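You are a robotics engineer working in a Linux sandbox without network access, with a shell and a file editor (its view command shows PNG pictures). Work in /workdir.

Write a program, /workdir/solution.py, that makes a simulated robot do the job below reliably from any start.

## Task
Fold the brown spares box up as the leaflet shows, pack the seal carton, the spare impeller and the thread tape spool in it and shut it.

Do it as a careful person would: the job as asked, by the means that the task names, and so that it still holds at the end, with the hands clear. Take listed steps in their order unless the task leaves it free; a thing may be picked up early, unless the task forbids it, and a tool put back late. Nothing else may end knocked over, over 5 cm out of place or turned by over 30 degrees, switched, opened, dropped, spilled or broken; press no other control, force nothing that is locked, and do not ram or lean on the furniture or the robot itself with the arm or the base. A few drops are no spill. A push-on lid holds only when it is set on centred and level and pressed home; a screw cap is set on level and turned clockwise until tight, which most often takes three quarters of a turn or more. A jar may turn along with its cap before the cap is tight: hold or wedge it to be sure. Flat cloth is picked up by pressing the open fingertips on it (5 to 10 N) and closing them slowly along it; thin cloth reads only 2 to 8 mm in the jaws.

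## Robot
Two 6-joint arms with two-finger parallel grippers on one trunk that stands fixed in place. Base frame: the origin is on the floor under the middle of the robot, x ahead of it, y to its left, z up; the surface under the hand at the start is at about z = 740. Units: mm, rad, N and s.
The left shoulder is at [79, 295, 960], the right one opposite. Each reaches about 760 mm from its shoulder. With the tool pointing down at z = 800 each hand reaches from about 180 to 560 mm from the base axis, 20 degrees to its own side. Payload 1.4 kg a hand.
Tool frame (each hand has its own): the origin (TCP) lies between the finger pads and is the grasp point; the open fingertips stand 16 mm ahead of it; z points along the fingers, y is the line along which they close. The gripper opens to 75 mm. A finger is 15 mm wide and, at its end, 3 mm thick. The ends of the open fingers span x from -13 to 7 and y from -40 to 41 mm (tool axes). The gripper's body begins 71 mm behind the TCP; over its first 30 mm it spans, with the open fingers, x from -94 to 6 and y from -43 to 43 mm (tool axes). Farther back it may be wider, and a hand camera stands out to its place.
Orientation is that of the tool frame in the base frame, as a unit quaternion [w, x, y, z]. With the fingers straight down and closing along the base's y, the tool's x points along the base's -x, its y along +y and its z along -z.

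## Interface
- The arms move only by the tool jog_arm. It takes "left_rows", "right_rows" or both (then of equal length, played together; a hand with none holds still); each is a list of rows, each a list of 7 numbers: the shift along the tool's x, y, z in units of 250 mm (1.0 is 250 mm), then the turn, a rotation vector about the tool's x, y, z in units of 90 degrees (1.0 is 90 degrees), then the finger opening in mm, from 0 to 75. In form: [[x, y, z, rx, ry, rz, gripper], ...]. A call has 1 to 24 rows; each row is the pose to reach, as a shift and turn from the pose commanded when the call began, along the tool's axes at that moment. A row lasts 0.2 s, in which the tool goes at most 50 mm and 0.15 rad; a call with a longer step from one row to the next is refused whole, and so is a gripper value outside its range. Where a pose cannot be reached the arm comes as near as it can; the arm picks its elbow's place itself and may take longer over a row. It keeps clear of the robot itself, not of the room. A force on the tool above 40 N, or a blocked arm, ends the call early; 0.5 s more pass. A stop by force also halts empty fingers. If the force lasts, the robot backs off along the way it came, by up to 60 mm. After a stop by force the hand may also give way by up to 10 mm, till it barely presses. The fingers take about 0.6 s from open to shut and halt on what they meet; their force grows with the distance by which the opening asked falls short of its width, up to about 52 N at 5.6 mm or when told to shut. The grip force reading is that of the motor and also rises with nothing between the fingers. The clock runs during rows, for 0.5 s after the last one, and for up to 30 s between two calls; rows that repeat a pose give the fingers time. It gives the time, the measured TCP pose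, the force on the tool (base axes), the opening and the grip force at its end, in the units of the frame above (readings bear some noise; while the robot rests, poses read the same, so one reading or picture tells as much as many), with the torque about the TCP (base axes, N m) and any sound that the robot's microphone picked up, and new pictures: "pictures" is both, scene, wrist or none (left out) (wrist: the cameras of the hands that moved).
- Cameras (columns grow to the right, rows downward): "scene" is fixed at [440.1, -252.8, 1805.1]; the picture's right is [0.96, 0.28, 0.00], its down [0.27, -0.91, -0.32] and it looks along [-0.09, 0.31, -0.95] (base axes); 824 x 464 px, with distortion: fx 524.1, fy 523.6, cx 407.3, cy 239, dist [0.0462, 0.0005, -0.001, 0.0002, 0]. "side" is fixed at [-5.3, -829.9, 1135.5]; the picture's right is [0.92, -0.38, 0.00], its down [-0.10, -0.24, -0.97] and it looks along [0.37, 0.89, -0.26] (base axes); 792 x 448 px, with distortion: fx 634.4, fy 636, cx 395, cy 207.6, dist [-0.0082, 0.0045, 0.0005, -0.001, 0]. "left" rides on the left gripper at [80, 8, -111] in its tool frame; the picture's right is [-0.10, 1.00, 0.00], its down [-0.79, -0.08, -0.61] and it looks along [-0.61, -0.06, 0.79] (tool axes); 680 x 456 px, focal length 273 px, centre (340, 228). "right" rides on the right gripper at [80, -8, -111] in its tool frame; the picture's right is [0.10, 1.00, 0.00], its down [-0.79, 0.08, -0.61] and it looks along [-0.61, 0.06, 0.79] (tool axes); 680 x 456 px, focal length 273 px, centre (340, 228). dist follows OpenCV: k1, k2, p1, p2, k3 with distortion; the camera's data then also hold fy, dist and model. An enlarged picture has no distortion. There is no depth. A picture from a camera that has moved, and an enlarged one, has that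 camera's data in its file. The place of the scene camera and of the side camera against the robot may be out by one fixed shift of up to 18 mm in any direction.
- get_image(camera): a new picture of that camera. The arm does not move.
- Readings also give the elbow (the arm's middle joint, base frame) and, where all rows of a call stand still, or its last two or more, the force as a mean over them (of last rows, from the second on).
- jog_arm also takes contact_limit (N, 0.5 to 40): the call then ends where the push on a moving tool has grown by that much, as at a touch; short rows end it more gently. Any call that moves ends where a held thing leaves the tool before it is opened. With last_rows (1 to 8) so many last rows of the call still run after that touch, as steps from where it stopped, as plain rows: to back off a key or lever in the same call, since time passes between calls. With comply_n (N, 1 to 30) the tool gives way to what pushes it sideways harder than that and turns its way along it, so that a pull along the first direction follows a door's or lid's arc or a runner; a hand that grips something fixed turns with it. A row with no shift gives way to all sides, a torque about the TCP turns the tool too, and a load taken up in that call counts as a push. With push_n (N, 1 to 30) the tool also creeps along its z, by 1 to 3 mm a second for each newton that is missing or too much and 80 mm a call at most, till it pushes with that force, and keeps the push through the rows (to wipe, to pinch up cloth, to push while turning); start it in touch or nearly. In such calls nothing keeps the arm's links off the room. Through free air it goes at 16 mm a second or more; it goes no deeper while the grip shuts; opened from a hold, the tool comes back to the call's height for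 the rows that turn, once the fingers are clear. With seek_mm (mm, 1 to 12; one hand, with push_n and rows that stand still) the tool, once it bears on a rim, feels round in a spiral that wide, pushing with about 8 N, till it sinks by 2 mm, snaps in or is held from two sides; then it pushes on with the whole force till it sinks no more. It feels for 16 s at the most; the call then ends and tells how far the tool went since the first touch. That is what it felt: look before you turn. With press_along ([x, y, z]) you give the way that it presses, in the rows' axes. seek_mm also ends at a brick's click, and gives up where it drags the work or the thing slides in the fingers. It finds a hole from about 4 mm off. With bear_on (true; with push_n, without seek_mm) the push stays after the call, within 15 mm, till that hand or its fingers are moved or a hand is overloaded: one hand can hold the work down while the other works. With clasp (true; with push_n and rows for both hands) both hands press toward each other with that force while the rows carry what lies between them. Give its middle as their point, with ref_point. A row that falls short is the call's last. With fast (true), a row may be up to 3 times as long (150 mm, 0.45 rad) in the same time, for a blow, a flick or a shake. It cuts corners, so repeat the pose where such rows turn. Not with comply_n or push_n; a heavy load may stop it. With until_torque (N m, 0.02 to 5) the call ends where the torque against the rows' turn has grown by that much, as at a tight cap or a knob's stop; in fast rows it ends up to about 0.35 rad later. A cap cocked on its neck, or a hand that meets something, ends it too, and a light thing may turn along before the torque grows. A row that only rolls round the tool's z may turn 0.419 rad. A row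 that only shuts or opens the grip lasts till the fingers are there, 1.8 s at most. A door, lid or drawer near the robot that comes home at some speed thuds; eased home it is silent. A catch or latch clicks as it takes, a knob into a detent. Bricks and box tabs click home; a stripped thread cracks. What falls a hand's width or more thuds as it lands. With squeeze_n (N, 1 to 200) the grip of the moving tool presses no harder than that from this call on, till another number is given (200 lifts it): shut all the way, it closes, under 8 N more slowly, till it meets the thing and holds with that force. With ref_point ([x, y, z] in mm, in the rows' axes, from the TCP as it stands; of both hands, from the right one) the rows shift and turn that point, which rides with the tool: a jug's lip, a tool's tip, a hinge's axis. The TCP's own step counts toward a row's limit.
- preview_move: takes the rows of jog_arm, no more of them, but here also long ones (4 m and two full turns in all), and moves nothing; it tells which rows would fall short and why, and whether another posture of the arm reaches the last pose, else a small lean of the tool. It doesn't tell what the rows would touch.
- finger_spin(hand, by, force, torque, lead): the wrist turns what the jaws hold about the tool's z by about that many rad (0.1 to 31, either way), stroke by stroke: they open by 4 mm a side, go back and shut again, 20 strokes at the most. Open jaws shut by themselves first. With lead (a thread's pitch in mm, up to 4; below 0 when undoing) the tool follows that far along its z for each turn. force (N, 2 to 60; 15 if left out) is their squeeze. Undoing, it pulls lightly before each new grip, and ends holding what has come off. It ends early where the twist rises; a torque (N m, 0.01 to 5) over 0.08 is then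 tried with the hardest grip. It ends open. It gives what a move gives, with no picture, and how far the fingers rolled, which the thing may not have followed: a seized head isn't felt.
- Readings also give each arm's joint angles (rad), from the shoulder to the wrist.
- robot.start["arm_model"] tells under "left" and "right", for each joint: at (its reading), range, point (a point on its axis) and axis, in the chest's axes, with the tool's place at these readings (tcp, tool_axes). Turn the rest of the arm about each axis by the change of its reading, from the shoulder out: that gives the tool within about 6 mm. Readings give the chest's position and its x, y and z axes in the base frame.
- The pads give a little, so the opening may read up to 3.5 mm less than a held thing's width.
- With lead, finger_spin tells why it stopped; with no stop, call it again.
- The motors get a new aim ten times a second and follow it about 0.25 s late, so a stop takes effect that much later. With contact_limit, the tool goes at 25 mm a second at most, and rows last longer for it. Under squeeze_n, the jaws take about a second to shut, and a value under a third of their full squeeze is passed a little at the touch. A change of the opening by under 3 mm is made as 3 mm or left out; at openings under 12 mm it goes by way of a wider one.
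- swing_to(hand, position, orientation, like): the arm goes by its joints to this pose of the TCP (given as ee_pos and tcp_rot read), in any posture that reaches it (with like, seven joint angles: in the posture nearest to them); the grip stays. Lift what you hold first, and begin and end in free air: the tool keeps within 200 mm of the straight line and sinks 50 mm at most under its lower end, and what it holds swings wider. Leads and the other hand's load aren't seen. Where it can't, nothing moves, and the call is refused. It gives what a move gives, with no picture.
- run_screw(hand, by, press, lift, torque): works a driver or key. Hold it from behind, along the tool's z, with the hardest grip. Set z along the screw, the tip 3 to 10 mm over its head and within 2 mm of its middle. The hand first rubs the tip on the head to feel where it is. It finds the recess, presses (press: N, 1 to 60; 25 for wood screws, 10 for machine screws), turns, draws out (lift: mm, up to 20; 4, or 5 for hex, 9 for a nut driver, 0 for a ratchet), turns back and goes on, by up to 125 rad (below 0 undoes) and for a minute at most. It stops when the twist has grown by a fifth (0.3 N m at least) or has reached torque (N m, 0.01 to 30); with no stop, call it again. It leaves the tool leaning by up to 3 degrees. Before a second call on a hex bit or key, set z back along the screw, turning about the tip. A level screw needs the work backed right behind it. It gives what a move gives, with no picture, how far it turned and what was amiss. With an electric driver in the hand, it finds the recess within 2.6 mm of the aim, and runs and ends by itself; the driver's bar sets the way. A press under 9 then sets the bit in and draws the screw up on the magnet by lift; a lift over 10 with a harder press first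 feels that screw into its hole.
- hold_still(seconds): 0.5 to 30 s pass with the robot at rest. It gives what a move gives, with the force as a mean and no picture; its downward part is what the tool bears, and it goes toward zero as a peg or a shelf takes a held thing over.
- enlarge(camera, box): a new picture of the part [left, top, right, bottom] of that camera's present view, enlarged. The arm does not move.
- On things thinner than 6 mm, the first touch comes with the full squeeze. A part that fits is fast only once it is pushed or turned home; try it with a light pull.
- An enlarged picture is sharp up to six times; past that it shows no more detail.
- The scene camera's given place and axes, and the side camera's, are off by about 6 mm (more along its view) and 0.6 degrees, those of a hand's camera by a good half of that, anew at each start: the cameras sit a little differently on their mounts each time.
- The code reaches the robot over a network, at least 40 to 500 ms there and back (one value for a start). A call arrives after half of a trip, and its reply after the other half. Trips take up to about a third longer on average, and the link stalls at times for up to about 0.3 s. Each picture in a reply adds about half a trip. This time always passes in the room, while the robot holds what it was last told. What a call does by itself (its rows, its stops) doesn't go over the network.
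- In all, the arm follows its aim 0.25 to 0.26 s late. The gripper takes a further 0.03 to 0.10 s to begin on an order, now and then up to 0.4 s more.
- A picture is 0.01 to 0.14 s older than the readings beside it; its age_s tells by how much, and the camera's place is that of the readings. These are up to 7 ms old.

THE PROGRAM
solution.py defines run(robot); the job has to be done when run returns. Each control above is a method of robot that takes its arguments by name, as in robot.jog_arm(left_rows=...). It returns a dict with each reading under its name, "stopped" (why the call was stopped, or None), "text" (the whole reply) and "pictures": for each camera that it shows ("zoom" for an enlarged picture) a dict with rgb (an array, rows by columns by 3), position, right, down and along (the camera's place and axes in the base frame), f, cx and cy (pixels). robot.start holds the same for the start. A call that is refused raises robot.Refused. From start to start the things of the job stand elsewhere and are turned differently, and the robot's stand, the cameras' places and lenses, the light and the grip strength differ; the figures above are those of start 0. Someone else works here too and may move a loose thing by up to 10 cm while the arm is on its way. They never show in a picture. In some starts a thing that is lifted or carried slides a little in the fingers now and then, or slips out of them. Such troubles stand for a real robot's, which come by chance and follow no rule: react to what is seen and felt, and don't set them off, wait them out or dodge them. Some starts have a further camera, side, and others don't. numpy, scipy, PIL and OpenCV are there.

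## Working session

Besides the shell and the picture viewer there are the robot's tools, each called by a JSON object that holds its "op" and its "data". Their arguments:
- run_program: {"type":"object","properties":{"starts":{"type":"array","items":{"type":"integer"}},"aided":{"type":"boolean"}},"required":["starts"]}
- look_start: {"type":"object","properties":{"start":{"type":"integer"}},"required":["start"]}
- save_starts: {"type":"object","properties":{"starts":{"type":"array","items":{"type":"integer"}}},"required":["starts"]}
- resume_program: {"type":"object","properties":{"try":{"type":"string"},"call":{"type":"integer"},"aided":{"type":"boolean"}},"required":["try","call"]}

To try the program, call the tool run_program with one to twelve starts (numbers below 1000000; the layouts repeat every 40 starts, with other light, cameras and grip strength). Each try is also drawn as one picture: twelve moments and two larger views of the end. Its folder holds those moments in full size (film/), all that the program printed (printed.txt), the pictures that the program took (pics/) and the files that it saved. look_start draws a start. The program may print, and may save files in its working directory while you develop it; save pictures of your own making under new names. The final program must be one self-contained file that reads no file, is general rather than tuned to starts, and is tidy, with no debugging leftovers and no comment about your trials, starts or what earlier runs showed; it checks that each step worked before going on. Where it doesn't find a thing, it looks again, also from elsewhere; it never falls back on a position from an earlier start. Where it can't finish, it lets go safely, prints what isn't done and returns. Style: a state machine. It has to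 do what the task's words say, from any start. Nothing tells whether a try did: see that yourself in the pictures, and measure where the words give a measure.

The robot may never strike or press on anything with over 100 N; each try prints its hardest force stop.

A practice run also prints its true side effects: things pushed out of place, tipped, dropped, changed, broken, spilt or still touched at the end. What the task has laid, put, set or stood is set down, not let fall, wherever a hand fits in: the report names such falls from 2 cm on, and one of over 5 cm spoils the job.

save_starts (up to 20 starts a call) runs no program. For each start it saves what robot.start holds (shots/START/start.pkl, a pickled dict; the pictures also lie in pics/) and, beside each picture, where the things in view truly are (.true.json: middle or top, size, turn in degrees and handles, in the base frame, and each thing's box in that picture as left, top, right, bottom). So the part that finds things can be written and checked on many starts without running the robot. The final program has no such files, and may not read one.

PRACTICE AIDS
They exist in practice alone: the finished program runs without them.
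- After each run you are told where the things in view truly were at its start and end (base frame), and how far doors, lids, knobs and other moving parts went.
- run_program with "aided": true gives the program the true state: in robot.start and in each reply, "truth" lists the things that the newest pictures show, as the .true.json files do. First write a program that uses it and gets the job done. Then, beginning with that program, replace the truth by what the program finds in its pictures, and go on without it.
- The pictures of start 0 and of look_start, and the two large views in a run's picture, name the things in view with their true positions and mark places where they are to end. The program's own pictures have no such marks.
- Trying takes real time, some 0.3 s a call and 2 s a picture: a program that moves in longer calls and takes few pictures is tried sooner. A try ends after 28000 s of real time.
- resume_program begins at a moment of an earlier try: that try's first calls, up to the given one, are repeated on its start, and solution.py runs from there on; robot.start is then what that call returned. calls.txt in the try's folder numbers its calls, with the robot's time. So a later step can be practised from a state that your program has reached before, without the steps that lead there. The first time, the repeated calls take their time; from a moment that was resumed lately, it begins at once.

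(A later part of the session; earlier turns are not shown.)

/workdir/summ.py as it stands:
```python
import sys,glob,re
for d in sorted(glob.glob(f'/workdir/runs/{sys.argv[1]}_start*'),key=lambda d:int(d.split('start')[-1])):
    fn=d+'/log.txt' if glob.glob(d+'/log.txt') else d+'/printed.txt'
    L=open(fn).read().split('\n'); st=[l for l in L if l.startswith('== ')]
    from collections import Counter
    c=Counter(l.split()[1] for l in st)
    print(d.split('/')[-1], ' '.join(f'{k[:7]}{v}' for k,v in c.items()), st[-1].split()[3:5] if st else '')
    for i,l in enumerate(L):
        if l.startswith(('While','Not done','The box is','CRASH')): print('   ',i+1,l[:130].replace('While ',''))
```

{"op": "run_program", "data": {"starts": [31,32,33,34,35,36,37,38,39,0], "aided": true}}

```text
start 31: the program ran to its end; ended at 2120 s after 905 calls; force stops 0; side effects: none; picture: runs/099_start31/film.png
truly, at the start (base frame, mm): brown spares box middle [516.0, 100.0, 741.0], turned 34.0 degrees; seal carton middle [406.0, -158.0, 752.0], turned -45.0 degrees; brown spares box inside top [515.0, 102.0, 743.0], turned 34.0 degrees; spare impeller middle [485.0, -219.0, 751.0], turned -169.0 degrees; thread tape spool middle [742.0, -187.0, 749.0], turned 93.0 degrees; brown spares box left lid wing middle [327.0, 199.0, 741.0], turned to 0.0 degrees (shut 90.0, open 0.0); brown spares box left back ear middle [370.0, 114.0, 741.0], turned to 0.0 degrees (shut 90.0, open 0.0); brown spares box left side middle [421.0, 37.0, 741.0], turned to -0.0 degrees (shut 90.0, open 0.0); brown spares box lid middle [414.0, 253.0, 741.0], turned to -0.0 degrees (shut 90.0, open 0.0); brown spares box back wall middle [464.0, 179.0, 741.0], turned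 to -0.0 degrees (shut 90.0, open 0.0); brown spares box lid flap middle [368.0, 323.0, 741.0], turned to 0.0 degrees (shut 90.0, open 0.0); brown spares box left front ear middle [472.0, -40.0, 741.0], turned to -0.0 degrees (shut 90.0, open 0.0); brown spares box right lid wing middle [498.0, 312.0, 741.0], turned to 0.0 degrees (shut 90.0, open 0.0); brown spares box right back ear middle [560.0, 240.0, 741.0], turned to 0.0 degrees (shut 90.0, open 0.0); brown spares box front wall middle [568.0, 22.0, 741.0], turned to -0.0 degrees (shut 90.0, open 0.0); brown spares box right side middle [611.0, 163.0, 741.0], turned to -0.0 degrees (shut 90.0, open 0.0)
truly, at the end (base frame, mm): brown spares box inside top [443.0, 195.0, 743.0], turned 14.0 degrees; brown spares box back wall middle [427.0, 258.0, 769.0], turned to 87.8 degrees (shut 90.0, open 0.0); brown spares box lid middle [442.0, 200.0, 794.0], turned to 94.4 degrees (shut 90.0, open 0.0); brown spares box left side middle [360.0, 171.0, 769.0], turned to 89.7 degrees (shut 90.0, open 0.0); brown spares box right side middle [528.0, 215.0, 769.0], turned to 89.7 degrees (shut 90.0, open 0.0); brown spares box wall top middle [460.0, 131.0, 797.0], turned to 79.8 degrees (shut 90.0, open 0.0); brown spares box lid flap middle [458.0, 140.0, 769.0], turned to 85.4 degrees (shut 90.0, open 0.0); brown spares box inner wall middle [459.0, 135.0, 771.0], turned to 99.3 degrees (shut 90.0, open 0.0); brown spares box front wall middle [460.0, 128.0, 769.0], turned to 89.6 degrees (shut 90.0, open 0.0)
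truly, parts that move: brown spares box left lid wing turns from 90 (shut) to 0 (open) degrees: 0 at the start, 0 to 150.5 on the way, 88.2 at the end; brown spares box left back ear turns from 90 (shut) to 0 (open) degrees: 0 at the start, -17.2 to 147.5 on the way, 89.5 at the end; brown spares box left side turns from 90 (shut) to 0 (open) degrees: -0 at the start, -0 to 144 on the way, 89.7 at the end; brown spares box lid turns from 90 (shut) to 0 (open) degrees: -0 at the start, -0.5 to 94.4 on the way, 94.4 at the end; brown spares box back wall turns from 90 (shut) to 0 (open) degrees: -0 at the start, -1.1 to 90.4 on the way, 87.8 at the end; brown spares box lid flap turns from 90 (shut) to 0 (open) degrees: 0 at the start, 0 to 121.8 on the way, 85.4 at the end; brown spares box left front ear turns from 90 (shut) to 0 (open) degrees: -0 at the start, -16.9 to 148.1 on the way, 89.6 at the end; brown spares box right lid wing turns from 90 (shut) to 0 (open) degrees: 0 at the start, 0 to 148.2 on the way, 88.3 at the end
While standing the sides up: the box does not look as expected.
The box is folded, packed and shut.

start 32: the program ran to its end; ended at 1994 s after 995 calls; force stops 0; side effects: none; picture: runs/099_start32/film.png
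truly, at the start (base frame, mm): brown spares box middle [368.0, 140.0, 741.0], turned -153.0 degrees; seal carton middle [254.0, -113.0, 752.0], turned 16.0 degrees; brown spares box inside top [369.0, 138.0, 743.0], turned -153.0 degrees; spare impeller middle [467.0, -233.0, 751.0], turned -27.0 degrees; thread tape spool middle [358.0, -181.0, 749.0], turned 152.0 degrees; brown spares box right side middle [267.0, 88.0, 741.0], turned to -0.0 degrees (shut 90.0, open 0.0); brown spares box right back ear middle [309.0, 5.0, 741.0], turned to 0.0 degrees (shut 90.0, open 0.0); brown spares box back wall middle [411.0, 56.0, 741.0], turned to -0.0 degrees (shut 90.0, open 0.0); brown spares box right front ear middle [225.0, 171.0, 741.0], turned to -0.0 degrees (shut 90.0, open 0.0); brown spares box front wall middle [326.0, 224.0, 741.0], turned to -0.0 degrees (shut 90.0, open 0.0); brown spares box wall top middle [312.0, 251.0, 741.0], turned to -0.0 degrees (shut 90.0, open 0.0); brown spares box right lid wing middle [361.0, -73.0, 741.0], turned to 0.0 degrees (shut 90.0, open 0.0); brown spares box left side middle [470.0, 191.0, 741.0], turned to -0.0 degrees (shut 90.0, open 0.0); brown spares box lid middle [451.0, -24.0, 741.0], turned to -0.0 degrees (shut 90.0, open 0.0); brown spares box inner wall middle [298.0, 278.0, 741.0], turned to -0.0 degrees (shut 90.0, open 0.0); brown spares box left back ear middle [512.0, 109.0, 741.0], turned to 0.0 degrees (shut 90.0, open 0.0)
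truly, at the end (base frame, mm): brown spares box middle [431.0, 211.0, 741.0], turned 12.0 degrees; brown spares box inside top [430.0, 213.0, 743.0], turned 12.0 degrees; brown spares box back wall middle [417.0, 277.0, 769.0], turned to 87.8 degrees (shut 90.0, open 0.0); brown spares box left side middle [346.0, 193.0, 769.0], turned to 89.7 degrees (shut 90.0, open 0.0); brown spares box lid middle [429.0, 218.0, 795.0], turned to 94.0 degrees (shut 90.0, open 0.0); brown spares box right lid wing middle [510.0, 232.0, 774.0], turned to 89.5 degrees (shut 90.0, open 0.0); brown spares box wall top middle [444.0, 149.0, 797.0], turned to 79.8 degrees (shut 90.0, open 0.0); brown spares box right side middle [516.0, 228.0, 769.0], turned to 89.7 degrees (shut 90.0, open 0.0); brown spares box lid flap middle [442.0, 157.0, 770.0], turned to 85.8 degrees (shut 90.0, open 0.0); brown spares box inner wall middle [443.0, 152.0, 771.0], turned to 99.3 degrees (shut 90.0, open 0.0); brown spares box front wall middle [444.0, 145.0, 769.0], turned to 89.6 degrees (shut 90.0, open 0.0)
truly, parts that move: brown spares box right side turns from 90 (shut) to 0 (open) degrees: -0 at the start, -0 to 149.1 on the way, 89.7 at the end; brown spares box right back ear turns from 90 (shut) to 0 (open) degrees: 0 at the start, -31.3 to 147.1 on the way, 89.5 at the end; brown spares box back wall turns from 90 (shut) to 0 (open) degrees: -0 at the start, -0.9 to 90.4 on the way, 87.8 at the end; brown spares box right front ear turns from 90 (shut) to 0 (open) degrees: -0 at the start, -30.8 to 147.5 on the way, 89.6 at the end; brown spares box front wall turns from 90 (shut) to 0 (open) degrees: -0 at the start, -0.5 to 90.4 on the way, 89.6 at the end; brown spares box wall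 top turns from 90 (shut) to 0 (open) degrees: -0 at the start, -1.5 to 97.9 on the way, 79.8 at the end; brown spares box right lid wing turns from 90 (shut) to 0 (open) degrees: 0 at the start, 0 to 150.3 on the way, 89.5 at the end; brown spares box left side turns from 90 (shut) to 0 (open) degrees: -0 at the start, -0 to 147.9 on the way, 89.7 at the end
While standing the sides up: neither hand can slide the box.
While standing the sides up: neither hand can slide the box.
While standing the sides up: neither hand can slide the box.
The box is folded, packed and shut.

start 33: the program ran to its end; ended at 1736 s after 846 calls; force stops 0; side effects: none; picture: runs/099_start33/film.png
truly, at the start (base frame, mm): brown spares box middle [479.0, 44.0, 741.0], turned 12.0 degrees; seal carton middle [344.0, -324.0, 752.0], turned -89.0 degrees; brown spares box inside top [478.0, 45.0, 743.0], turned 12.0 degrees; spare impeller middle [305.0, -170.0, 751.0], turned -68.0 degrees; thread tape spool middle [520.0, -201.0, 749.0], turned 76.0 degrees; brown spares box left back ear middle [348.0, 110.0, 741.0], turned to 0.0 degrees (shut 90.0, open 0.0); brown spares box left side middle [367.0, 19.0, 741.0], turned to -0.0 degrees (shut 90.0, open 0.0); brown spares box left lid wing middle [339.0, 204.0, 741.0], turned to 0.0 degrees (shut 90.0, open 0.0); brown spares box left front ear middle [387.0, -71.0, 741.0], turned to -0.0 degrees (shut 90.0, open 0.0); brown spares box back wall middle [459.0, 136.0, 741.0], turned to -0.0 degrees (shut 90.0, open 0.0); brown spares box lid middle [440.0, 223.0, 741.0], turned to -0.0 degrees (shut 90.0, open 0.0); brown spares box front wall middle [499.0, -48.0, 741.0], turned to -0.0 degrees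 (shut 90.0, open 0.0); brown spares box wall top middle [505.0, -79.0, 741.0], turned to -0.0 degrees (shut 90.0, open 0.0); brown spares box lid flap middle [422.0, 305.0, 741.0], turned to -0.0 degrees (shut 90.0, open 0.0); brown spares box inner wall middle [512.0, -108.0, 741.0], turned to -0.0 degrees (shut 90.0, open 0.0); brown spares box right back ear middle [570.0, 158.0, 741.0], turned to 0.0 degrees (shut 90.0, open 0.0)
truly, at the end (base frame, mm): brown spares box inside top [448.0, 199.0, 743.0], turned 15.0 degrees; brown spares box back wall middle [431.0, 262.0, 769.0], turned to 87.8 degrees (shut 90.0, open 0.0); brown spares box lid middle [447.0, 204.0, 794.0], turned to 94.6 degrees (shut 90.0, open 0.0); brown spares box left side middle [365.0, 174.0, 769.0], turned to 89.7 degrees (shut 90.0, open 0.0); brown spares box right lid wing middle [526.0, 224.0, 773.0], turned to 90.0 degrees (shut 90.0, open 0.0); brown spares box right side middle [532.0, 220.0, 769.0], turned to 89.7 degrees (shut 90.0, open 0.0); brown spares box wall top middle [465.0, 136.0, 797.0], turned to 81.1 degrees (shut 90.0, open 0.0); brown spares box lid flap middle [463.0, 144.0, 768.0], turned to 85.2 degrees (shut 90.0, open 0.0); brown spares box inner wall middle [464.0, 140.0, 770.0], turned to 98.0 degrees (shut 90.0, open 0.0); brown spares box front wall middle [466.0, 133.0, 769.0], turned to 89.6 degrees (shut 90.0, open 0.0)
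truly, parts that move: brown spares box left back ear turns from 90 (shut) to 0 (open) degrees: 0 at the start, -17.5 to 147.4 on the way, 89.5 at the end; brown spares box left side turns from 90 (shut) to 0 (open) degrees: -0 at the start, -0 to 144.1 on the way, 89.7 at the end; brown spares box left lid wing turns from 90 (shut) to 0 (open) degrees: 0 at the start, 0 to 153.3 on the way, 91.3 at the end; brown spares box left front ear turns from 90 (shut) to 0 (open) degrees: -0 at the start, -17.3 to 147.7 on the way, 89.6 at the end; brown spares box back wall turns from 90 (shut) to 0 (open) degrees: -0 at the start, -1.2 to 90.4 on the way, 87.8 at the end; brown spares box lid turns from 90 (shut) to 0 (open) degrees: -0 at the start, -1.4 to 94.6 on the way, 94.6 at the end; brown spares box front wall turns from 90 (shut) to 0 (open) degrees: -0 at the start, -3.4 to 90.4 on the way, 89.6 at the end; brown spares box wall top turns from 90 (shut) to 0 (open) degrees: -0 at the start, -1.3 to 98 on the way, 81.1 at the end
The box is folded, packed and shut.

start 34: the program ran to its end; ended at 2103 s after 906 calls; force stops 0; side effects: none; picture: runs/099_start34/film.png
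truly, at the start (base frame, mm): brown spares box middle [499.0, 176.0, 741.0], turned -167.0 degrees; seal carton middle [339.0, -192.0, 752.0], turned -75.0 degrees; brown spares box inside top [500.0, 175.0, 743.0], turned -167.0 degrees; spare impeller middle [602.0, -216.0, 751.0], turned -63.0 degrees; thread tape spool middle [447.0, -262.0, 749.0], turned -169.0 degrees; brown spares box right side middle [388.0, 151.0, 741.0], turned to -0.0 degrees (shut 90.0, open 0.0); brown spares box right back ear middle [408.0, 61.0, 741.0], turned to 0.0 degrees (shut 90.0, open 0.0); brown spares box right front ear middle [368.0, 242.0, 741.0], turned to -0.0 degrees (shut 90.0, open 0.0); brown spares box right lid wing middle [440.0, -28.0, 741.0], turned to 0.0 degrees (shut 90.0, open 0.0); brown spares box back wall middle [520.0, 84.0, 741.0], turned to -0.0 degrees (shut 90.0, open 0.0); brown spares box front wall middle [479.0, 268.0, 741.0], turned to -0.0 degrees (shut 90.0, open 0.0); brown spares box lid flap middle [558.0, -85.0, 741.0], turned to -0.0 degrees (shut 90.0, open 0.0); brown spares box wall top middle [472.0, 298.0, 741.0], turned to -0.0 degrees (shut 90.0, open 0.0); brown spares box lid middle [540.0, -2.0, 741.0], turned to -0.0 degrees (shut 90.0, open 0.0); brown spares box inner wall middle [465.0, 328.0, 741.0], turned to -0.0 degrees (shut 90.0, open 0.0); brown spares box left side middle [611.0, 201.0, 741.0], turned to -0.0 degrees (shut 90.0, open 0.0)
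truly, at the end (base frame, mm): brown spares box inside top [407.0, 228.0, 743.0], turned 27.0 degrees; brown spares box back wall middle [377.0, 286.0, 769.0], turned to 87.8 degrees (shut 90.0, open 0.0); brown spares box lid middle [405.0, 233.0, 794.0], turned to 94.7 degrees (shut 90.0, open 0.0); brown spares box left lid wing middle [333.0, 193.0, 773.0], turned to 89.3 degrees (shut 90.0, open 0.0); brown spares box left side middle [331.0, 187.0, 769.0], turned to 89.7 degrees (shut 90.0, open 0.0); brown spares box right side middle [485.0, 266.0, 769.0], turned to 89.7 degrees (shut 90.0, open 0.0); brown spares box wall top middle [437.0, 170.0, 797.0], turned to 81.4 degrees (shut 90.0, open 0.0); brown spares box lid flap middle [433.0, 177.0, 768.0], turned to 85.1 degrees (shut 90.0, open 0.0); brown spares box inner wall middle [435.0, 173.0, 770.0], turned to 97.8 degrees (shut 90.0, open 0.0); brown spares box front wall middle [439.0, 167.0, 769.0], turned to 89.6 degrees (shut 90.0, open 0.0)
truly, parts that move: brown spares box right side turns from 90 (shut) to 0 (open) degrees: -0 at the start, -0 to 144.2 on the way, 89.7 at the end; brown spares box right back ear turns from 90 (shut) to 0 (open) degrees: 0 at the start, -18 to 148.1 on the way, 89.5 at the end; brown spares box right front ear turns from 90 (shut) to 0 (open) degrees: -0 at the start, -17.8 to 147.4 on the way, 89.6 at the end; brown spares box right lid wing turns from 90 (shut) to 0 (open) degrees: 0 at the start, 0 to 151.8 on the way, 90.4 at the end; brown spares box back wall turns from 90 (shut) to 0 (open) degrees: -0 at the start, -0.5 to 90.4 on the way, 87.8 at the end; brown spares box front wall turns from 90 (shut) to 0 (open) degrees: -0 at the start, -1.1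 to 90.5 on the way, 89.6 at the end; brown spares box lid flap turns from 90 (shut) to 0 (open) degrees: -0 at the start, -0 to 122.8 on the way, 85.1 at the end; brown spares box wall top turns from 90 (shut) to 0 (open) degrees: -0 at the start, -1.2 to 98 on the way, 81.4 at the end
While packing the parts: the spare impeller is not between the fingers.
The box is folded, packed and shut.

start 35: the program ran to its end; ended at 1923 s after 992 calls; force stops 0; side effects: none; picture: runs/099_start35/film.png
truly, at the start (base frame, mm): brown spares box middle [484.0, 274.0, 741.0], turned 49.0 degrees; seal carton middle [416.0, -35.0, 752.0], turned -28.0 degrees; brown spares box inside top [483.0, 275.0, 743.0], turned 49.0 degrees; spare impeller middle [607.0, -60.0, 751.0], turned -7.0 degrees; thread tape spool middle [617.0, 40.0, 749.0], turned 120.0 degrees; brown spares box left back ear middle [339.0, 250.0, 741.0], turned to 0.0 degrees (shut 90.0, open 0.0); brown spares box left side middle [409.0, 188.0, 741.0], turned to -0.0 degrees (shut 90.0, open 0.0); brown spares box left lid wing middle [277.0, 320.0, 741.0], turned to 0.0 degrees (shut 90.0, open 0.0); brown spares box left front ear middle [478.0, 127.0, 741.0], turned to -0.0 degrees (shut 90.0, open 0.0); brown spares box back wall middle [413.0, 336.0, 741.0], turned to -0.0 degrees (shut 90.0, open 0.0); brown spares box lid middle [346.0, 395.0, 741.0], turned to -0.0 degrees (shut 90.0, open 0.0); brown spares box front wall middle [555.0, 212.0, 741.0], turned to -0.0 degrees (shut 90.0, open 0.0); brown spares box wall top middle [578.0, 192.0, 741.0], turned to -0.0 degrees (shut 90.0, open 0.0); brown spares box inner wall middle [601.0, 171.0, 741.0],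 turned to -0.0 degrees (shut 90.0, open 0.0); brown spares box lid flap middle [283.0, 451.0, 741.0], turned to -0.0 degrees (shut 90.0, open 0.0); brown spares box right back ear middle [490.0, 421.0, 741.0], turned to 0.0 degrees (shut 90.0, open 0.0)
truly, at the end (base frame, mm): brown spares box middle [392.0, 248.0, 741.0], turned 29.0 degrees; brown spares box inside top [391.0, 250.0, 743.0], turned 29.0 degrees; brown spares box back wall middle [360.0, 307.0, 769.0], turned to 89.0 degrees (shut 90.0, open 0.0); brown spares box lid middle [389.0, 254.0, 793.0], turned to 94.1 degrees (shut 90.0, open 0.0); brown spares box left lid wing middle [318.0, 212.0, 773.0], turned to 88.1 degrees (shut 90.0, open 0.0); brown spares box left side middle [316.0, 206.0, 769.0], turned to 89.7 degrees (shut 90.0, open 0.0); brown spares box right side middle [468.0, 290.0, 769.0], turned to 89.7 degrees (shut 90.0, open 0.0); brown spares box wall top middle [423.0, 193.0, 797.0], turned to 82.6 degrees (shut 90.0, open 0.0); brown spares box lid flap middle [419.0, 200.0, 767.0], turned to 85.9 degrees (shut 90.0, open 0.0); brown spares box inner wall middle [421.0, 196.0, 770.0], turned to 96.6 degrees (shut 90.0, open 0.0); brown spares box front wall middle [425.0, 190.0, 769.0], turned to 89.5 degrees (shut 90.0, open 0.0)
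truly, parts that move: brown spares box left back ear turns from 90 (shut) to 0 (open) degrees: 0 at the start, -19.4 to 147.7 on the way, 89.6 at the end; brown spares box left side turns from 90 (shut) to 0 (open) degrees: -0 at the start, -0 to 144.8 on the way, 89.7 at the end; brown spares box left lid wing turns from 90 (shut) to 0 (open) degrees: 0 at the start, 0 to 147.8 on the way, 88.1 at the end; brown spares box left front ear turns from 90 (shut) to 0 (open) degrees: -0 at the start, -19.1 to 148.2 on the way, 89.6 at the end; brown spares box back wall turns from 90 (shut) to 0 (open) degrees: -0 at the start, -1 to 90.4 on the way, 89 at the end; brown spares box lid turns from 90 (shut) to 0 (open) degrees: -0 at the start, -0.6 to 94.1 on the way, 94.1 at the end; brown spares box front wall turns from 90 (shut) to 0 (open) degrees: -0 at the start, -0.9 to 90.6 on the way, 89.5 at the end; brown spares box wall top turns from 90 (shut) to 0 (open) degrees: -0 at the start, -1.2 to 97.4 on the way, 82.6 at the end
While standing the sides up: the box does not look as expected.
While packing the parts: the right hand cannot reach [613. -69. 777.].
The box is folded, packed and shut.

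start 36: the program ran to its end; ended at 2354 s after 975 calls; force stops 0; side effects: none; picture: runs/099_start36/film.png
truly, at the start (base frame, mm): brown spares box middle [487.0, 154.0, 741.0], turned 36.0 degrees; seal carton middle [619.0, -72.0, 752.0], turned 78.0 degrees; brown spares box inside top [486.0, 156.0, 743.0], turned 36.0 degrees; spare impeller middle [430.0, -107.0, 751.0], turned -66.0 degrees; thread tape spool middle [615.0, -207.0, 749.0], turned 60.0 degrees; brown spares box left back ear middle [340.0, 161.0, 741.0], turned to 0.0 degrees (shut 90.0, open 0.0); brown spares box left side middle [395.0, 87.0, 741.0], turned to 0.0 degrees (shut 90.0, open 0.0); brown spares box left lid wing middle [294.0, 244.0, 741.0], turned to 0.0 degrees (shut 90.0, open 0.0); brown spares box back wall middle [431.0, 230.0, 741.0], turned to -0.0 degrees (shut 90.0, open 0.0); brown spares box left front ear middle [450.0, 12.0, 741.0], turned to -0.0 degrees (shut 90.0, open 0.0); brown spares box lid middle [379.0, 302.0, 741.0], turned to -0.0 degrees (shut 90.0, open 0.0); brown spares box front wall middle [543.0, 78.0, 741.0], turned to -0.0 degrees (shut 90.0, open 0.0); brown spares box lid flap middle [329.0, 370.0, 741.0], turned to 0.0 degrees (shut 90.0, open 0.0); brown spares box wall top middle [561.0, 53.0, 741.0], turned to -0.0 degrees (shut 90.0, open 0.0); brown spares box right back ear middle [524.0, 296.0, 741.0], turned to 0.0 degrees (shut 90.0, open 0.0); brown spares box inner wall middle [579.0, 29.0, 741.0], turned to -0.0 degrees (shut 90.0, open 0.0)
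truly, at the end (base frame, mm): brown spares box inside top [458.0, 221.0, 743.0], turned 15.0 degrees; brown spares box back wall middle [441.0, 284.0, 769.0], turned to 87.9 degrees (shut 90.0, open 0.0); brown spares box left side middle [375.0, 196.0, 769.0], turned to 89.8 degrees (shut 90.0, open 0.0); brown spares box lid middle [457.0, 226.0, 794.0], turned to 94.9 degrees (shut 90.0, open 0.0); brown spares box right lid wing middle [536.0, 246.0, 773.0], turned to 90.6 degrees (shut 90.0, open 0.0); brown spares box wall top middle [476.0, 158.0, 797.0], turned to 80.1 degrees (shut 90.0, open 0.0); brown spares box right side middle [542.0, 242.0, 769.0], turned to 89.8 degrees (shut 90.0, open 0.0); brown spares box lid flap middle [474.0, 166.0, 768.0], turned to 84.9 degrees (shut 90.0, open 0.0); brown spares box inner wall middle [475.0, 162.0, 771.0], turned to 99.0 degrees (shut 90.0, open 0.0); brown spares box front wall middle [477.0, 155.0, 769.0], turned to 89.6 degrees (shut 90.0, open 0.0)
truly, parts that move: brown spares box left back ear turns from 90 (shut) to 0 (open) degrees: 0 at the start, -23.1 to 147.3 on the way, 89.5 at the end; brown spares box left side turns from 90 (shut) to 0 (open) degrees: 0 at the start, 0 to 146.2 on the way, 89.8 at the end; brown spares box left lid wing turns from 90 (shut) to 0 (open) degrees: 0 at the start, 0 to 151.1 on the way, 90.2 at the end; brown spares box back wall turns from 90 (shut) to 0 (open) degrees: -0 at the start, -2 to 90.4 on the way, 87.9 at the end; brown spares box left front ear turns from 90 (shut) to 0 (open) degrees: -0 at the start, -22.8 to 148.8 on the way, 89.6 at the end; brown spares box lid turns from 90 (shut) to 0 (open) degrees: -0 at the start, -0.8 to 94.9 on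 the way, 94.9 at the end; brown spares box front wall turns from 90 (shut) to 0 (open) degrees: -0 at the start, -1.6 to 90.6 on the way, 89.6 at the end; brown spares box lid flap turns from 90 (shut) to 0 (open) degrees: 0 at the start, 0 to 123.6 on the way, 84.9 at the end
While packing the parts: the left hand cannot reach [ 431. -100.  798.].
While packing the parts: the left hand cannot reach [ 429. -100.  798.].
The box is folded, packed and shut.

start 37: the program ran to its end; ended at 1651 s after 820 calls; force stops 0; side effects: none; picture: runs/099_start37/film.png
truly, at the start (base frame, mm): brown spares box middle [450.0, 50.0, 741.0], turned 27.0 degrees; seal carton middle [604.0, -244.0, 752.0], turned 80.0 degrees; brown spares box inside top [449.0, 51.0, 743.0], turned 27.0 degrees; spare impeller middle [487.0, -196.0, 751.0], turned -57.0 degrees; thread tape spool middle [328.0, -241.0, 749.0], turned -134.0 degrees; brown spares box left back ear middle [306.0, 80.0, 741.0], turned to 0.0 degrees (shut 90.0, open 0.0); brown spares box left side middle [348.0, -2.0, 741.0], turned to -0.0 degrees (shut 90.0, open 0.0); brown spares box left lid wing middle [274.0, 168.0, 741.0], turned to 0.0 degrees (shut 90.0, open 0.0); brown spares box left front ear middle [391.0, -85.0, 741.0], turned to -0.0 degrees (shut 90.0, open 0.0); brown spares box back wall middle [407.0, 134.0, 741.0], turned to -0.0 degrees (shut 90.0, open 0.0); brown spares box lid middle [366.0, 213.0, 741.0], turned to -0.0 degrees (shut 90.0, open 0.0); brown spares box inner wall middle [521.0, -88.0, 741.0], turned to -0.0 degrees (shut 90.0, open 0.0); brown spares box front wall middle [493.0, -34.0, 741.0], turned to -0.0 degrees (shut 90.0,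 open 0.0); brown spares box wall top middle [507.0, -61.0, 741.0], turned to -0.0 degrees (shut 90.0, open 0.0); brown spares box lid flap middle [327.0, 288.0, 741.0], turned to -0.0 degrees (shut 90.0, open 0.0); brown spares box right back ear middle [509.0, 184.0, 741.0], turned to 0.0 degrees (shut 90.0, open 0.0)
truly, at the end (base frame, mm): brown spares box inside top [471.0, 228.0, 743.0], turned 14.0 degrees; brown spares box back wall middle [455.0, 292.0, 769.0], turned to 88.8 degrees (shut 90.0, open 0.0); brown spares box left lid wing middle [390.0, 211.0, 773.0], turned to 88.1 degrees (shut 90.0, open 0.0); brown spares box left side middle [387.0, 206.0, 769.0], turned to 89.7 degrees (shut 90.0, open 0.0); brown spares box lid middle [470.0, 232.0, 793.0], turned to 94.3 degrees (shut 90.0, open 0.0); brown spares box wall top middle [486.0, 165.0, 797.0], turned to 80.5 degrees (shut 90.0, open 0.0); brown spares box lid flap middle [484.0, 172.0, 767.0], turned to 85.7 degrees (shut 90.0, open 0.0); brown spares box inner wall middle [485.0, 168.0, 770.0], turned to 98.7 degrees (shut 90.0, open 0.0); brown spares box right side middle [556.0, 247.0, 769.0], turned to 89.7 degrees (shut 90.0, open 0.0); brown spares box front wall middle [487.0, 162.0, 769.0], turned to 89.6 degrees (shut 90.0, open 0.0)
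truly, parts that move: brown spares box left back ear turns from 90 (shut) to 0 (open) degrees: 0 at the start, -20 to 147.5 on the way, 89.5 at the end; brown spares box left side turns from 90 (shut) to 0 (open) degrees: -0 at the start, -0 to 145 on the way, 89.7 at the end; brown spares box left lid wing turns from 90 (shut) to 0 (open) degrees: 0 at the start, 0 to 148.7 on the way, 88.1 at the end; brown spares box left front ear turns from 90 (shut) to 0 (open) degrees: -0 at the start, -19.7 to 147.9 on the way, 89.6 at the end; brown spares box back wall turns from 90 (shut) to 0 (open) degrees: -0 at the start, -1.9 to 90.4 on the way, 88.8 at the end; brown spares box lid turns from 90 (shut) to 0 (open) degrees: -0 at the start, -0.7 to 94.3 on the way, 94.3 at the end; brown spares box inner wall turns from 90 (shut) to 0 (open) degrees: -0 at the start, -0.3 to 103.5 on the way, 98.7 at the end; brown spares box front wall turns from 90 (shut) to 0 (open) degrees: -0 at the start, -2.2 to 90.5 on the way, 89.6 at the end
The box is folded, packed and shut.

start 38: the program ran to its end; ended at 1738 s after 899 calls; force stops 0; side effects: none; picture: runs/099_start38/film.png
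truly, at the start (base frame, mm): brown spares box middle [458.0, 189.0, 741.0], turned 173.0 degrees; seal carton middle [455.0, -198.0, 752.0], turned -165.0 degrees; brown spares box inside top [458.0, 187.0, 743.0], turned 173.0 degrees; spare impeller middle [343.0, -190.0, 751.0], turned -73.0 degrees; thread tape spool middle [672.0, -174.0, 749.0], turned 162.0 degrees; brown spares box right back ear middle [333.0, 112.0, 741.0], turned to 0.0 degrees (shut 90.0, open 0.0); brown spares box right lid wing middle [333.0, 17.0, 741.0], turned to 0.0 degrees (shut 90.0, open 0.0); brown spares box right side middle [345.0, 204.0, 741.0], turned to -0.0 degrees (shut 90.0, open 0.0); brown spares box back wall middle [446.0, 96.0, 741.0], turned to -0.0 degrees (shut 90.0, open 0.0); brown spares box lid middle [435.0, 7.0, 741.0], turned to -0.0 degrees (shut 90.0, open 0.0); brown spares box right front ear middle [357.0, 295.0, 741.0], turned to -0.0 degrees (shut 90.0, open 0.0); brown spares box lid flap middle [424.0, -76.0, 741.0], turned to -0.0 degrees (shut 90.0, open 0.0); brown spares box front wall middle [470.0, 283.0, 741.0], turned to -0.0 degrees (shut 90.0, open 0.0); brown spares box left back ear middle [560.0, 83.0, 741.0], turned to 0.0 degrees (shut 90.0, open 0.0); brown spares box left lid wing middle [536.0, -8.0, 741.0], turned to 0.0 degrees (shut 90.0, open 0.0); brown spares box wall top middle [474.0, 313.0, 741.0], turned to -0.0 degrees (shut 90.0, open 0.0)
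truly, at the end (base frame, mm): brown spares box left back ear middle [377.0, 133.0, 769.0], turned to 89.6 degrees (shut 90.0, open 0.0); brown spares box left lid wing middle [325.0, 94.0, 773.0], turned to 88.1 degrees (shut 90.0, open 0.0); brown spares box left side middle [319.0, 93.0, 769.0], turned to 89.6 degrees (shut 90.0, open 0.0)
truly, parts that move: brown spares box right back ear turns from 90 (shut) to 0 (open) degrees: 0 at the start, -24.7 to 147.2 on the way, 90 at the end; brown spares box right lid wing turns from 90 (shut) to 0 (open) degrees: 0 at the start, 0 to 151.1 on the way, 88.1 at the end; brown spares box right side turns from 90 (shut) to 0 (open) degrees: -0 at the start, -0 to 146.8 on the way, 89.6 at the end; brown spares box back wall turns from 90 (shut) to 0 (open) degrees: -0 at the start, -1.4 to 90.4 on the way, 89.3 at the end; brown spares box lid turns from 90 (shut) to 0 (open) degrees: -0 at the start, -0.4 to 93.7 on the way, 93.7 at the end; brown spares box right front ear turns from 90 (shut) to 0 (open) degrees: -0 at the start, -24.4 to 147.9 on the way, 89.6 at the end; brown spares box lid flap turns from 90 (shut) to 0 (open) degrees: -0 at the start, -0 to 121.8 on the way, 86.3 at the end; brown spares box front wall turns from 90 (shut) to 0 (open) degrees: -0 at the start, -1.6 to 90.5 on the way, 89.5 at the end
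The box is folded, packed and shut.

start 39: the program ran to its end; ended at 1799 s after 893 calls; force stops 0; side effects: none; picture: runs/099_start39/film.png
truly, at the start (base frame, mm): brown spares box middle [456.0, 173.0, 741.0], turned 8.0 degrees; seal carton middle [354.0, -123.0, 752.0], turned 108.0 degrees; brown spares box inside top [456.0, 175.0, 743.0], turned 8.0 degrees; spare impeller middle [515.0, -71.0, 751.0], turned 11.0 degrees; thread tape spool middle [687.0, -180.0, 749.0], turned 145.0 degrees; brown spares box left back ear middle [330.0, 248.0, 741.0], turned to 0.0 degrees (shut 90.0, open 0.0); brown spares box left side middle [343.0, 157.0, 741.0], turned to -0.0 degrees (shut 90.0, open 0.0); brown spares box back wall middle [442.0, 266.0, 741.0], turned to -0.0 degrees (shut 90.0, open 0.0); brown spares box left lid wing middle [328.0, 343.0, 741.0], turned to 0.0 degrees (shut 90.0, open 0.0); brown spares box left front ear middle [356.0, 65.0, 741.0], turned to -0.0 degrees (shut 90.0, open 0.0); brown spares box lid middle [429.0, 354.0, 741.0], turned to -0.0 degrees (shut 90.0, open 0.0); brown spares box front wall middle [469.0, 80.0, 741.0], turned to -0.0 degrees (shut 90.0, open 0.0); brown spares box wall top middle [474.0, 49.0, 741.0], turned to -0.0 degrees (shut 90.0, open 0.0); brown spares box right back ear middle [555.0, 281.0, 741.0], turned to 0.0 degrees (shut 90.0, open 0.0); brown spares box right side middle [569.0, 190.0, 741.0], turned to -0.0 degrees (shut 90.0, open 0.0); brown spares box inner wall middle [478.0, 19.0, 741.0], turned to -0.0 degrees (shut 90.0, open 0.0)
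truly, at the end (base frame, mm): brown spares box inside top [441.0, 169.0, 743.0], turned 12.0 degrees; brown spares box back wall middle [426.0, 233.0, 769.0], turned to 87.8 degrees (shut 90.0, open 0.0); brown spares box left lid wing middle [359.0, 154.0, 773.0], turned to 88.5 degrees (shut 90.0, open 0.0); brown spares box lid middle [439.0, 174.0, 794.0], turned to 94.6 degrees (shut 90.0, open 0.0); brown spares box left side middle [356.0, 148.0, 769.0], turned to 89.7 degrees (shut 90.0, open 0.0); brown spares box right side middle [526.0, 186.0, 769.0], turned to 89.7 degrees (shut 90.0, open 0.0); brown spares box wall top middle [455.0, 105.0, 797.0], turned to 79.6 degrees (shut 90.0, open 0.0); brown spares box lid flap middle [453.0, 113.0, 768.0], turned to 85.2 degrees (shut 90.0, open 0.0); brown spares box inner wall middle [454.0, 109.0, 771.0], turned to 99.6 degrees (shut 90.0, open 0.0)
truly, parts that move: brown spares box left back ear turns from 90 (shut) to 0 (open) degrees: 0 at the start, -20.6 to 147.7 on the way, 89.5 at the end; brown spares box left side turns from 90 (shut) to 0 (open) degrees: -0 at the start, -0 to 145.2 on the way, 89.7 at the end; brown spares box back wall turns from 90 (shut) to 0 (open) degrees: -0 at the start, -0.9 to 90.4 on the way, 87.8 at the end; brown spares box left lid wing turns from 90 (shut) to 0 (open) degrees: 0 at the start, 0 to 150.9 on the way, 88.5 at the end; brown spares box left front ear turns from 90 (shut) to 0 (open) degrees: -0 at the start, -20.3 to 148.3 on the way, 89.6 at the end; brown spares box lid turns from 90 (shut) to 0 (open) degrees: -0 at the start, -1.3 to 94.6 on the way, 94.6 at the end; brown spares box front wall turns from 90 (shut) to 0 (open) degrees: -0 at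 the start, -2.7 to 90.6 on the way, 89.6 at the end; brown spares box wall top turns from 90 (shut) to 0 (open) degrees: -0 at the start, -1.2 to 97.5 on the way, 79.6 at the end
The box is folded, packed and shut.

start 0: the program ran to its end; ended at 2066 s after 1060 calls; force stops 0; side effects: none; picture: runs/099_start0/film.png
truly, at the start (base frame, mm): brown spares box middle [345.0, 239.0, 741.0], turned 149.0 degrees; seal carton middle [472.0, -227.0, 752.0], turned -85.0 degrees; brown spares box inside top [344.0, 237.0, 743.0], turned 149.0 degrees; spare impeller middle [375.0, -80.0, 751.0], turned -164.0 degrees; thread tape spool middle [511.0, -104.0, 749.0], turned 95.0 degrees; brown spares box back wall middle [297.0, 157.0, 741.0], turned to -0.0 degrees (shut 90.0, open 0.0); brown spares box right side middle [247.0, 297.0, 741.0], turned to -0.0 degrees (shut 90.0, open 0.0); brown spares box front wall middle [393.0, 320.0, 741.0], turned to -0.0 degrees (shut 90.0, open 0.0); brown spares box left side middle [443.0, 180.0, 741.0], turned to -0.0 degrees (shut 90.0, open 0.0); brown spares box right back ear middle [200.0, 217.0, 741.0], turned to 0.0 degrees (shut 90.0, open 0.0); brown spares box left back ear middle [396.0, 101.0, 741.0], turned to 0.0 degrees (shut 90.0, open 0.0); brown spares box wall top middle [409.0, 346.0, 741.0], turned to -0.0 degrees (shut 90.0, open 0.0); brown spares box lid middle [252.0, 81.0, 741.0], turned to -0.0 degrees (shut 90.0, open 0.0); brown spares box right front ear middle [294.0, 376.0, 741.0], turned to -0.0 degrees (shut 90.0, open 0.0); brown spares box left front ear middle [490.0, 260.0, 741.0], turned to -0.0 degrees (shut 90.0, open 0.0); brown spares box inner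 wall middle [424.0, 372.0, 741.0], turned to -0.0 degrees (shut 90.0, open 0.0)
truly, at the end (base frame, mm): brown spares box inside top [416.0, 180.0, 743.0], turned 19.0 degrees; brown spares box back wall middle [395.0, 242.0, 769.0], turned to 87.8 degrees (shut 90.0, open 0.0); brown spares box lid middle [414.0, 185.0, 794.0], turned to 94.1 degrees (shut 90.0, open 0.0); brown spares box left lid wing middle [337.0, 156.0, 774.0], turned to 89.1 degrees (shut 90.0, open 0.0); brown spares box left side middle [335.0, 150.0, 769.0], turned to 89.7 degrees (shut 90.0, open 0.0); brown spares box right side middle [499.0, 206.0, 769.0], turned to 89.7 degrees (shut 90.0, open 0.0); brown spares box wall top middle [437.0, 118.0, 797.0], turned to 81.9 degrees (shut 90.0, open 0.0); brown spares box lid flap middle [435.0, 126.0, 769.0], turned to 85.7 degrees (shut 90.0, open 0.0); brown spares box inner wall middle [436.0, 122.0, 770.0], turned to 97.3 degrees (shut 90.0, open 0.0); leaflet middle [644.0, 335.0, 873.0], turned -79.0 degrees; brown spares box front wall middle [438.0, 115.0, 769.0], turned to 89.5 degrees (shut 90.0, open 0.0)
truly, parts that move: brown spares box back wall turns from 90 (shut) to 0 (open) degrees: -0 at the start, -0.9 to 90.4 on the way, 87.8 at the end; brown spares box right side turns from 90 (shut) to 0 (open) degrees: -0 at the start, -0 to 146.1 on the way, 89.7 at the end; brown spares box front wall turns from 90 (shut) to 0 (open) degrees: -0 at the start, -2.8 to 90.5 on the way, 89.5 at the end; brown spares box left side turns from 90 (shut) to 0 (open) degrees: -0 at the start, -0 to 146.8 on the way, 89.7 at the end; brown spares box right back ear turns from 90 (shut) to 0 (open) degrees: 0 at the start, -22.6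 to 146.9 on the way, 89.5 at the end; brown spares box left back ear turns from 90 (shut) to 0 (open) degrees: 0 at the start, -24.8 to 148 on the way, 89.5 at the end; brown spares box wall top turns from 90 (shut) to 0 (open) degrees: -0 at the start, -2 to 97.7 on the way, 81.9 at the end; brown spares box lid turns from 90 (shut) to 0 (open) degrees: -0 at the start, -1 to 94.1 on the way, 94.1 at the end
While standing the sides up: the edge of panel L does not come up.
The box is folded, packed and shut.
```

```bash
cd /workdir; python summ.py 099
```

```text
099_start0 SURVEY1 SIDES7 RECOVER1 BACK_EA3 FRONT_E4 FRONT_W2 WINGS4 BACK_WA3 PACK4 SHUT2 ['1058', 't=2059']
    19 standing the sides up: the edge of panel L does not come up.
    214 The box is folded, packed and shut.
099_start31 SURVEY1 SIDES4 RECOVER1 BACK_EA3 FRONT_E4 FRONT_W2 WINGS4 BACK_WA3 PACK6 SHUT2 ['904', 't=2112']
    19 standing the sides up: the box does not look as expected.
    178 The box is folded, packed and shut.
099_start32 SURVEY1 SIDES6 RECOVER3 BACK_EA3 FRONT_E4 FRONT_W2 WINGS4 BACK_WA3 PACK4 SHUT2 ['994', 't=1988']
    20 standing the sides up: neither hand can slide the box.
    23 standing the sides up: neither hand can slide the box.
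    27 standing the sides up: neither hand can slide the box.
    194 The box is folded, packed and shut.
099_start33 SURVEY1 SIDES4 BACK_EA3 FRONT_E4 FRONT_W2 WINGS4 BACK_WA3 PACK4 SHUT2 ['845', 't=1730']
    172 The box is folded, packed and shut.
099_start34 SURVEY1 SIDES4 BACK_EA3 FRONT_E4 FRONT_W2 WINGS4 BACK_WA3 PACK5 RECOVER1 SHUT2 ['904', 't=2094']
    134 packing the parts: the spare impeller is not between the fingers.
    182 The box is folded, packed and shut.
099_start35 SURVEY1 SIDES4 RECOVER2 BACK_EA3 FRONT_E4 FRONT_W2 WINGS4 BACK_WA3 PACK7 SHUT2 ['990', 't=1916']
    25 standing the sides up: the box does not look as expected.
    136 packing the parts: the right hand cannot reach [613. -69. 777.].
    189 The box is folded, packed and shut.
099_start36 SURVEY1 SIDES3 BACK_EA3 FRONT_E5 FRONT_W2 WINGS4 BACK_WA3 PACK7 RECOVER2 SHUT2 ['974', 't=2346']
    131 packing the parts: the left hand cannot reach [ 431. -100.  798.].
    135 packing the parts: the left hand cannot reach [ 429. -100.  798.].
    189 The box is folded, packed and shut.
099_start37 SURVEY1 SIDES3 BACK_EA3 FRONT_E4 FRONT_W2 WINGS4 BACK_WA3 PACK5 SHUT2 ['819', 't=1645']
    162 The box is folded, packed and shut.
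099_start38 SURVEY1 SIDES4 BACK_EA3 FRONT_E4 FRONT_W2 WINGS4 BACK_WA3 PACK5 SHUT2 ['897', 't=1731']
    177 The box is folded, packed and shut.
099_start39 SURVEY1 SIDES4 BACK_EA3 FRONT_E4 FRONT_W2 WINGS4 BACK_WA3 PACK5 SHUT2 ['892', 't=1792']
    177 The box is folded, packed and shut.
```

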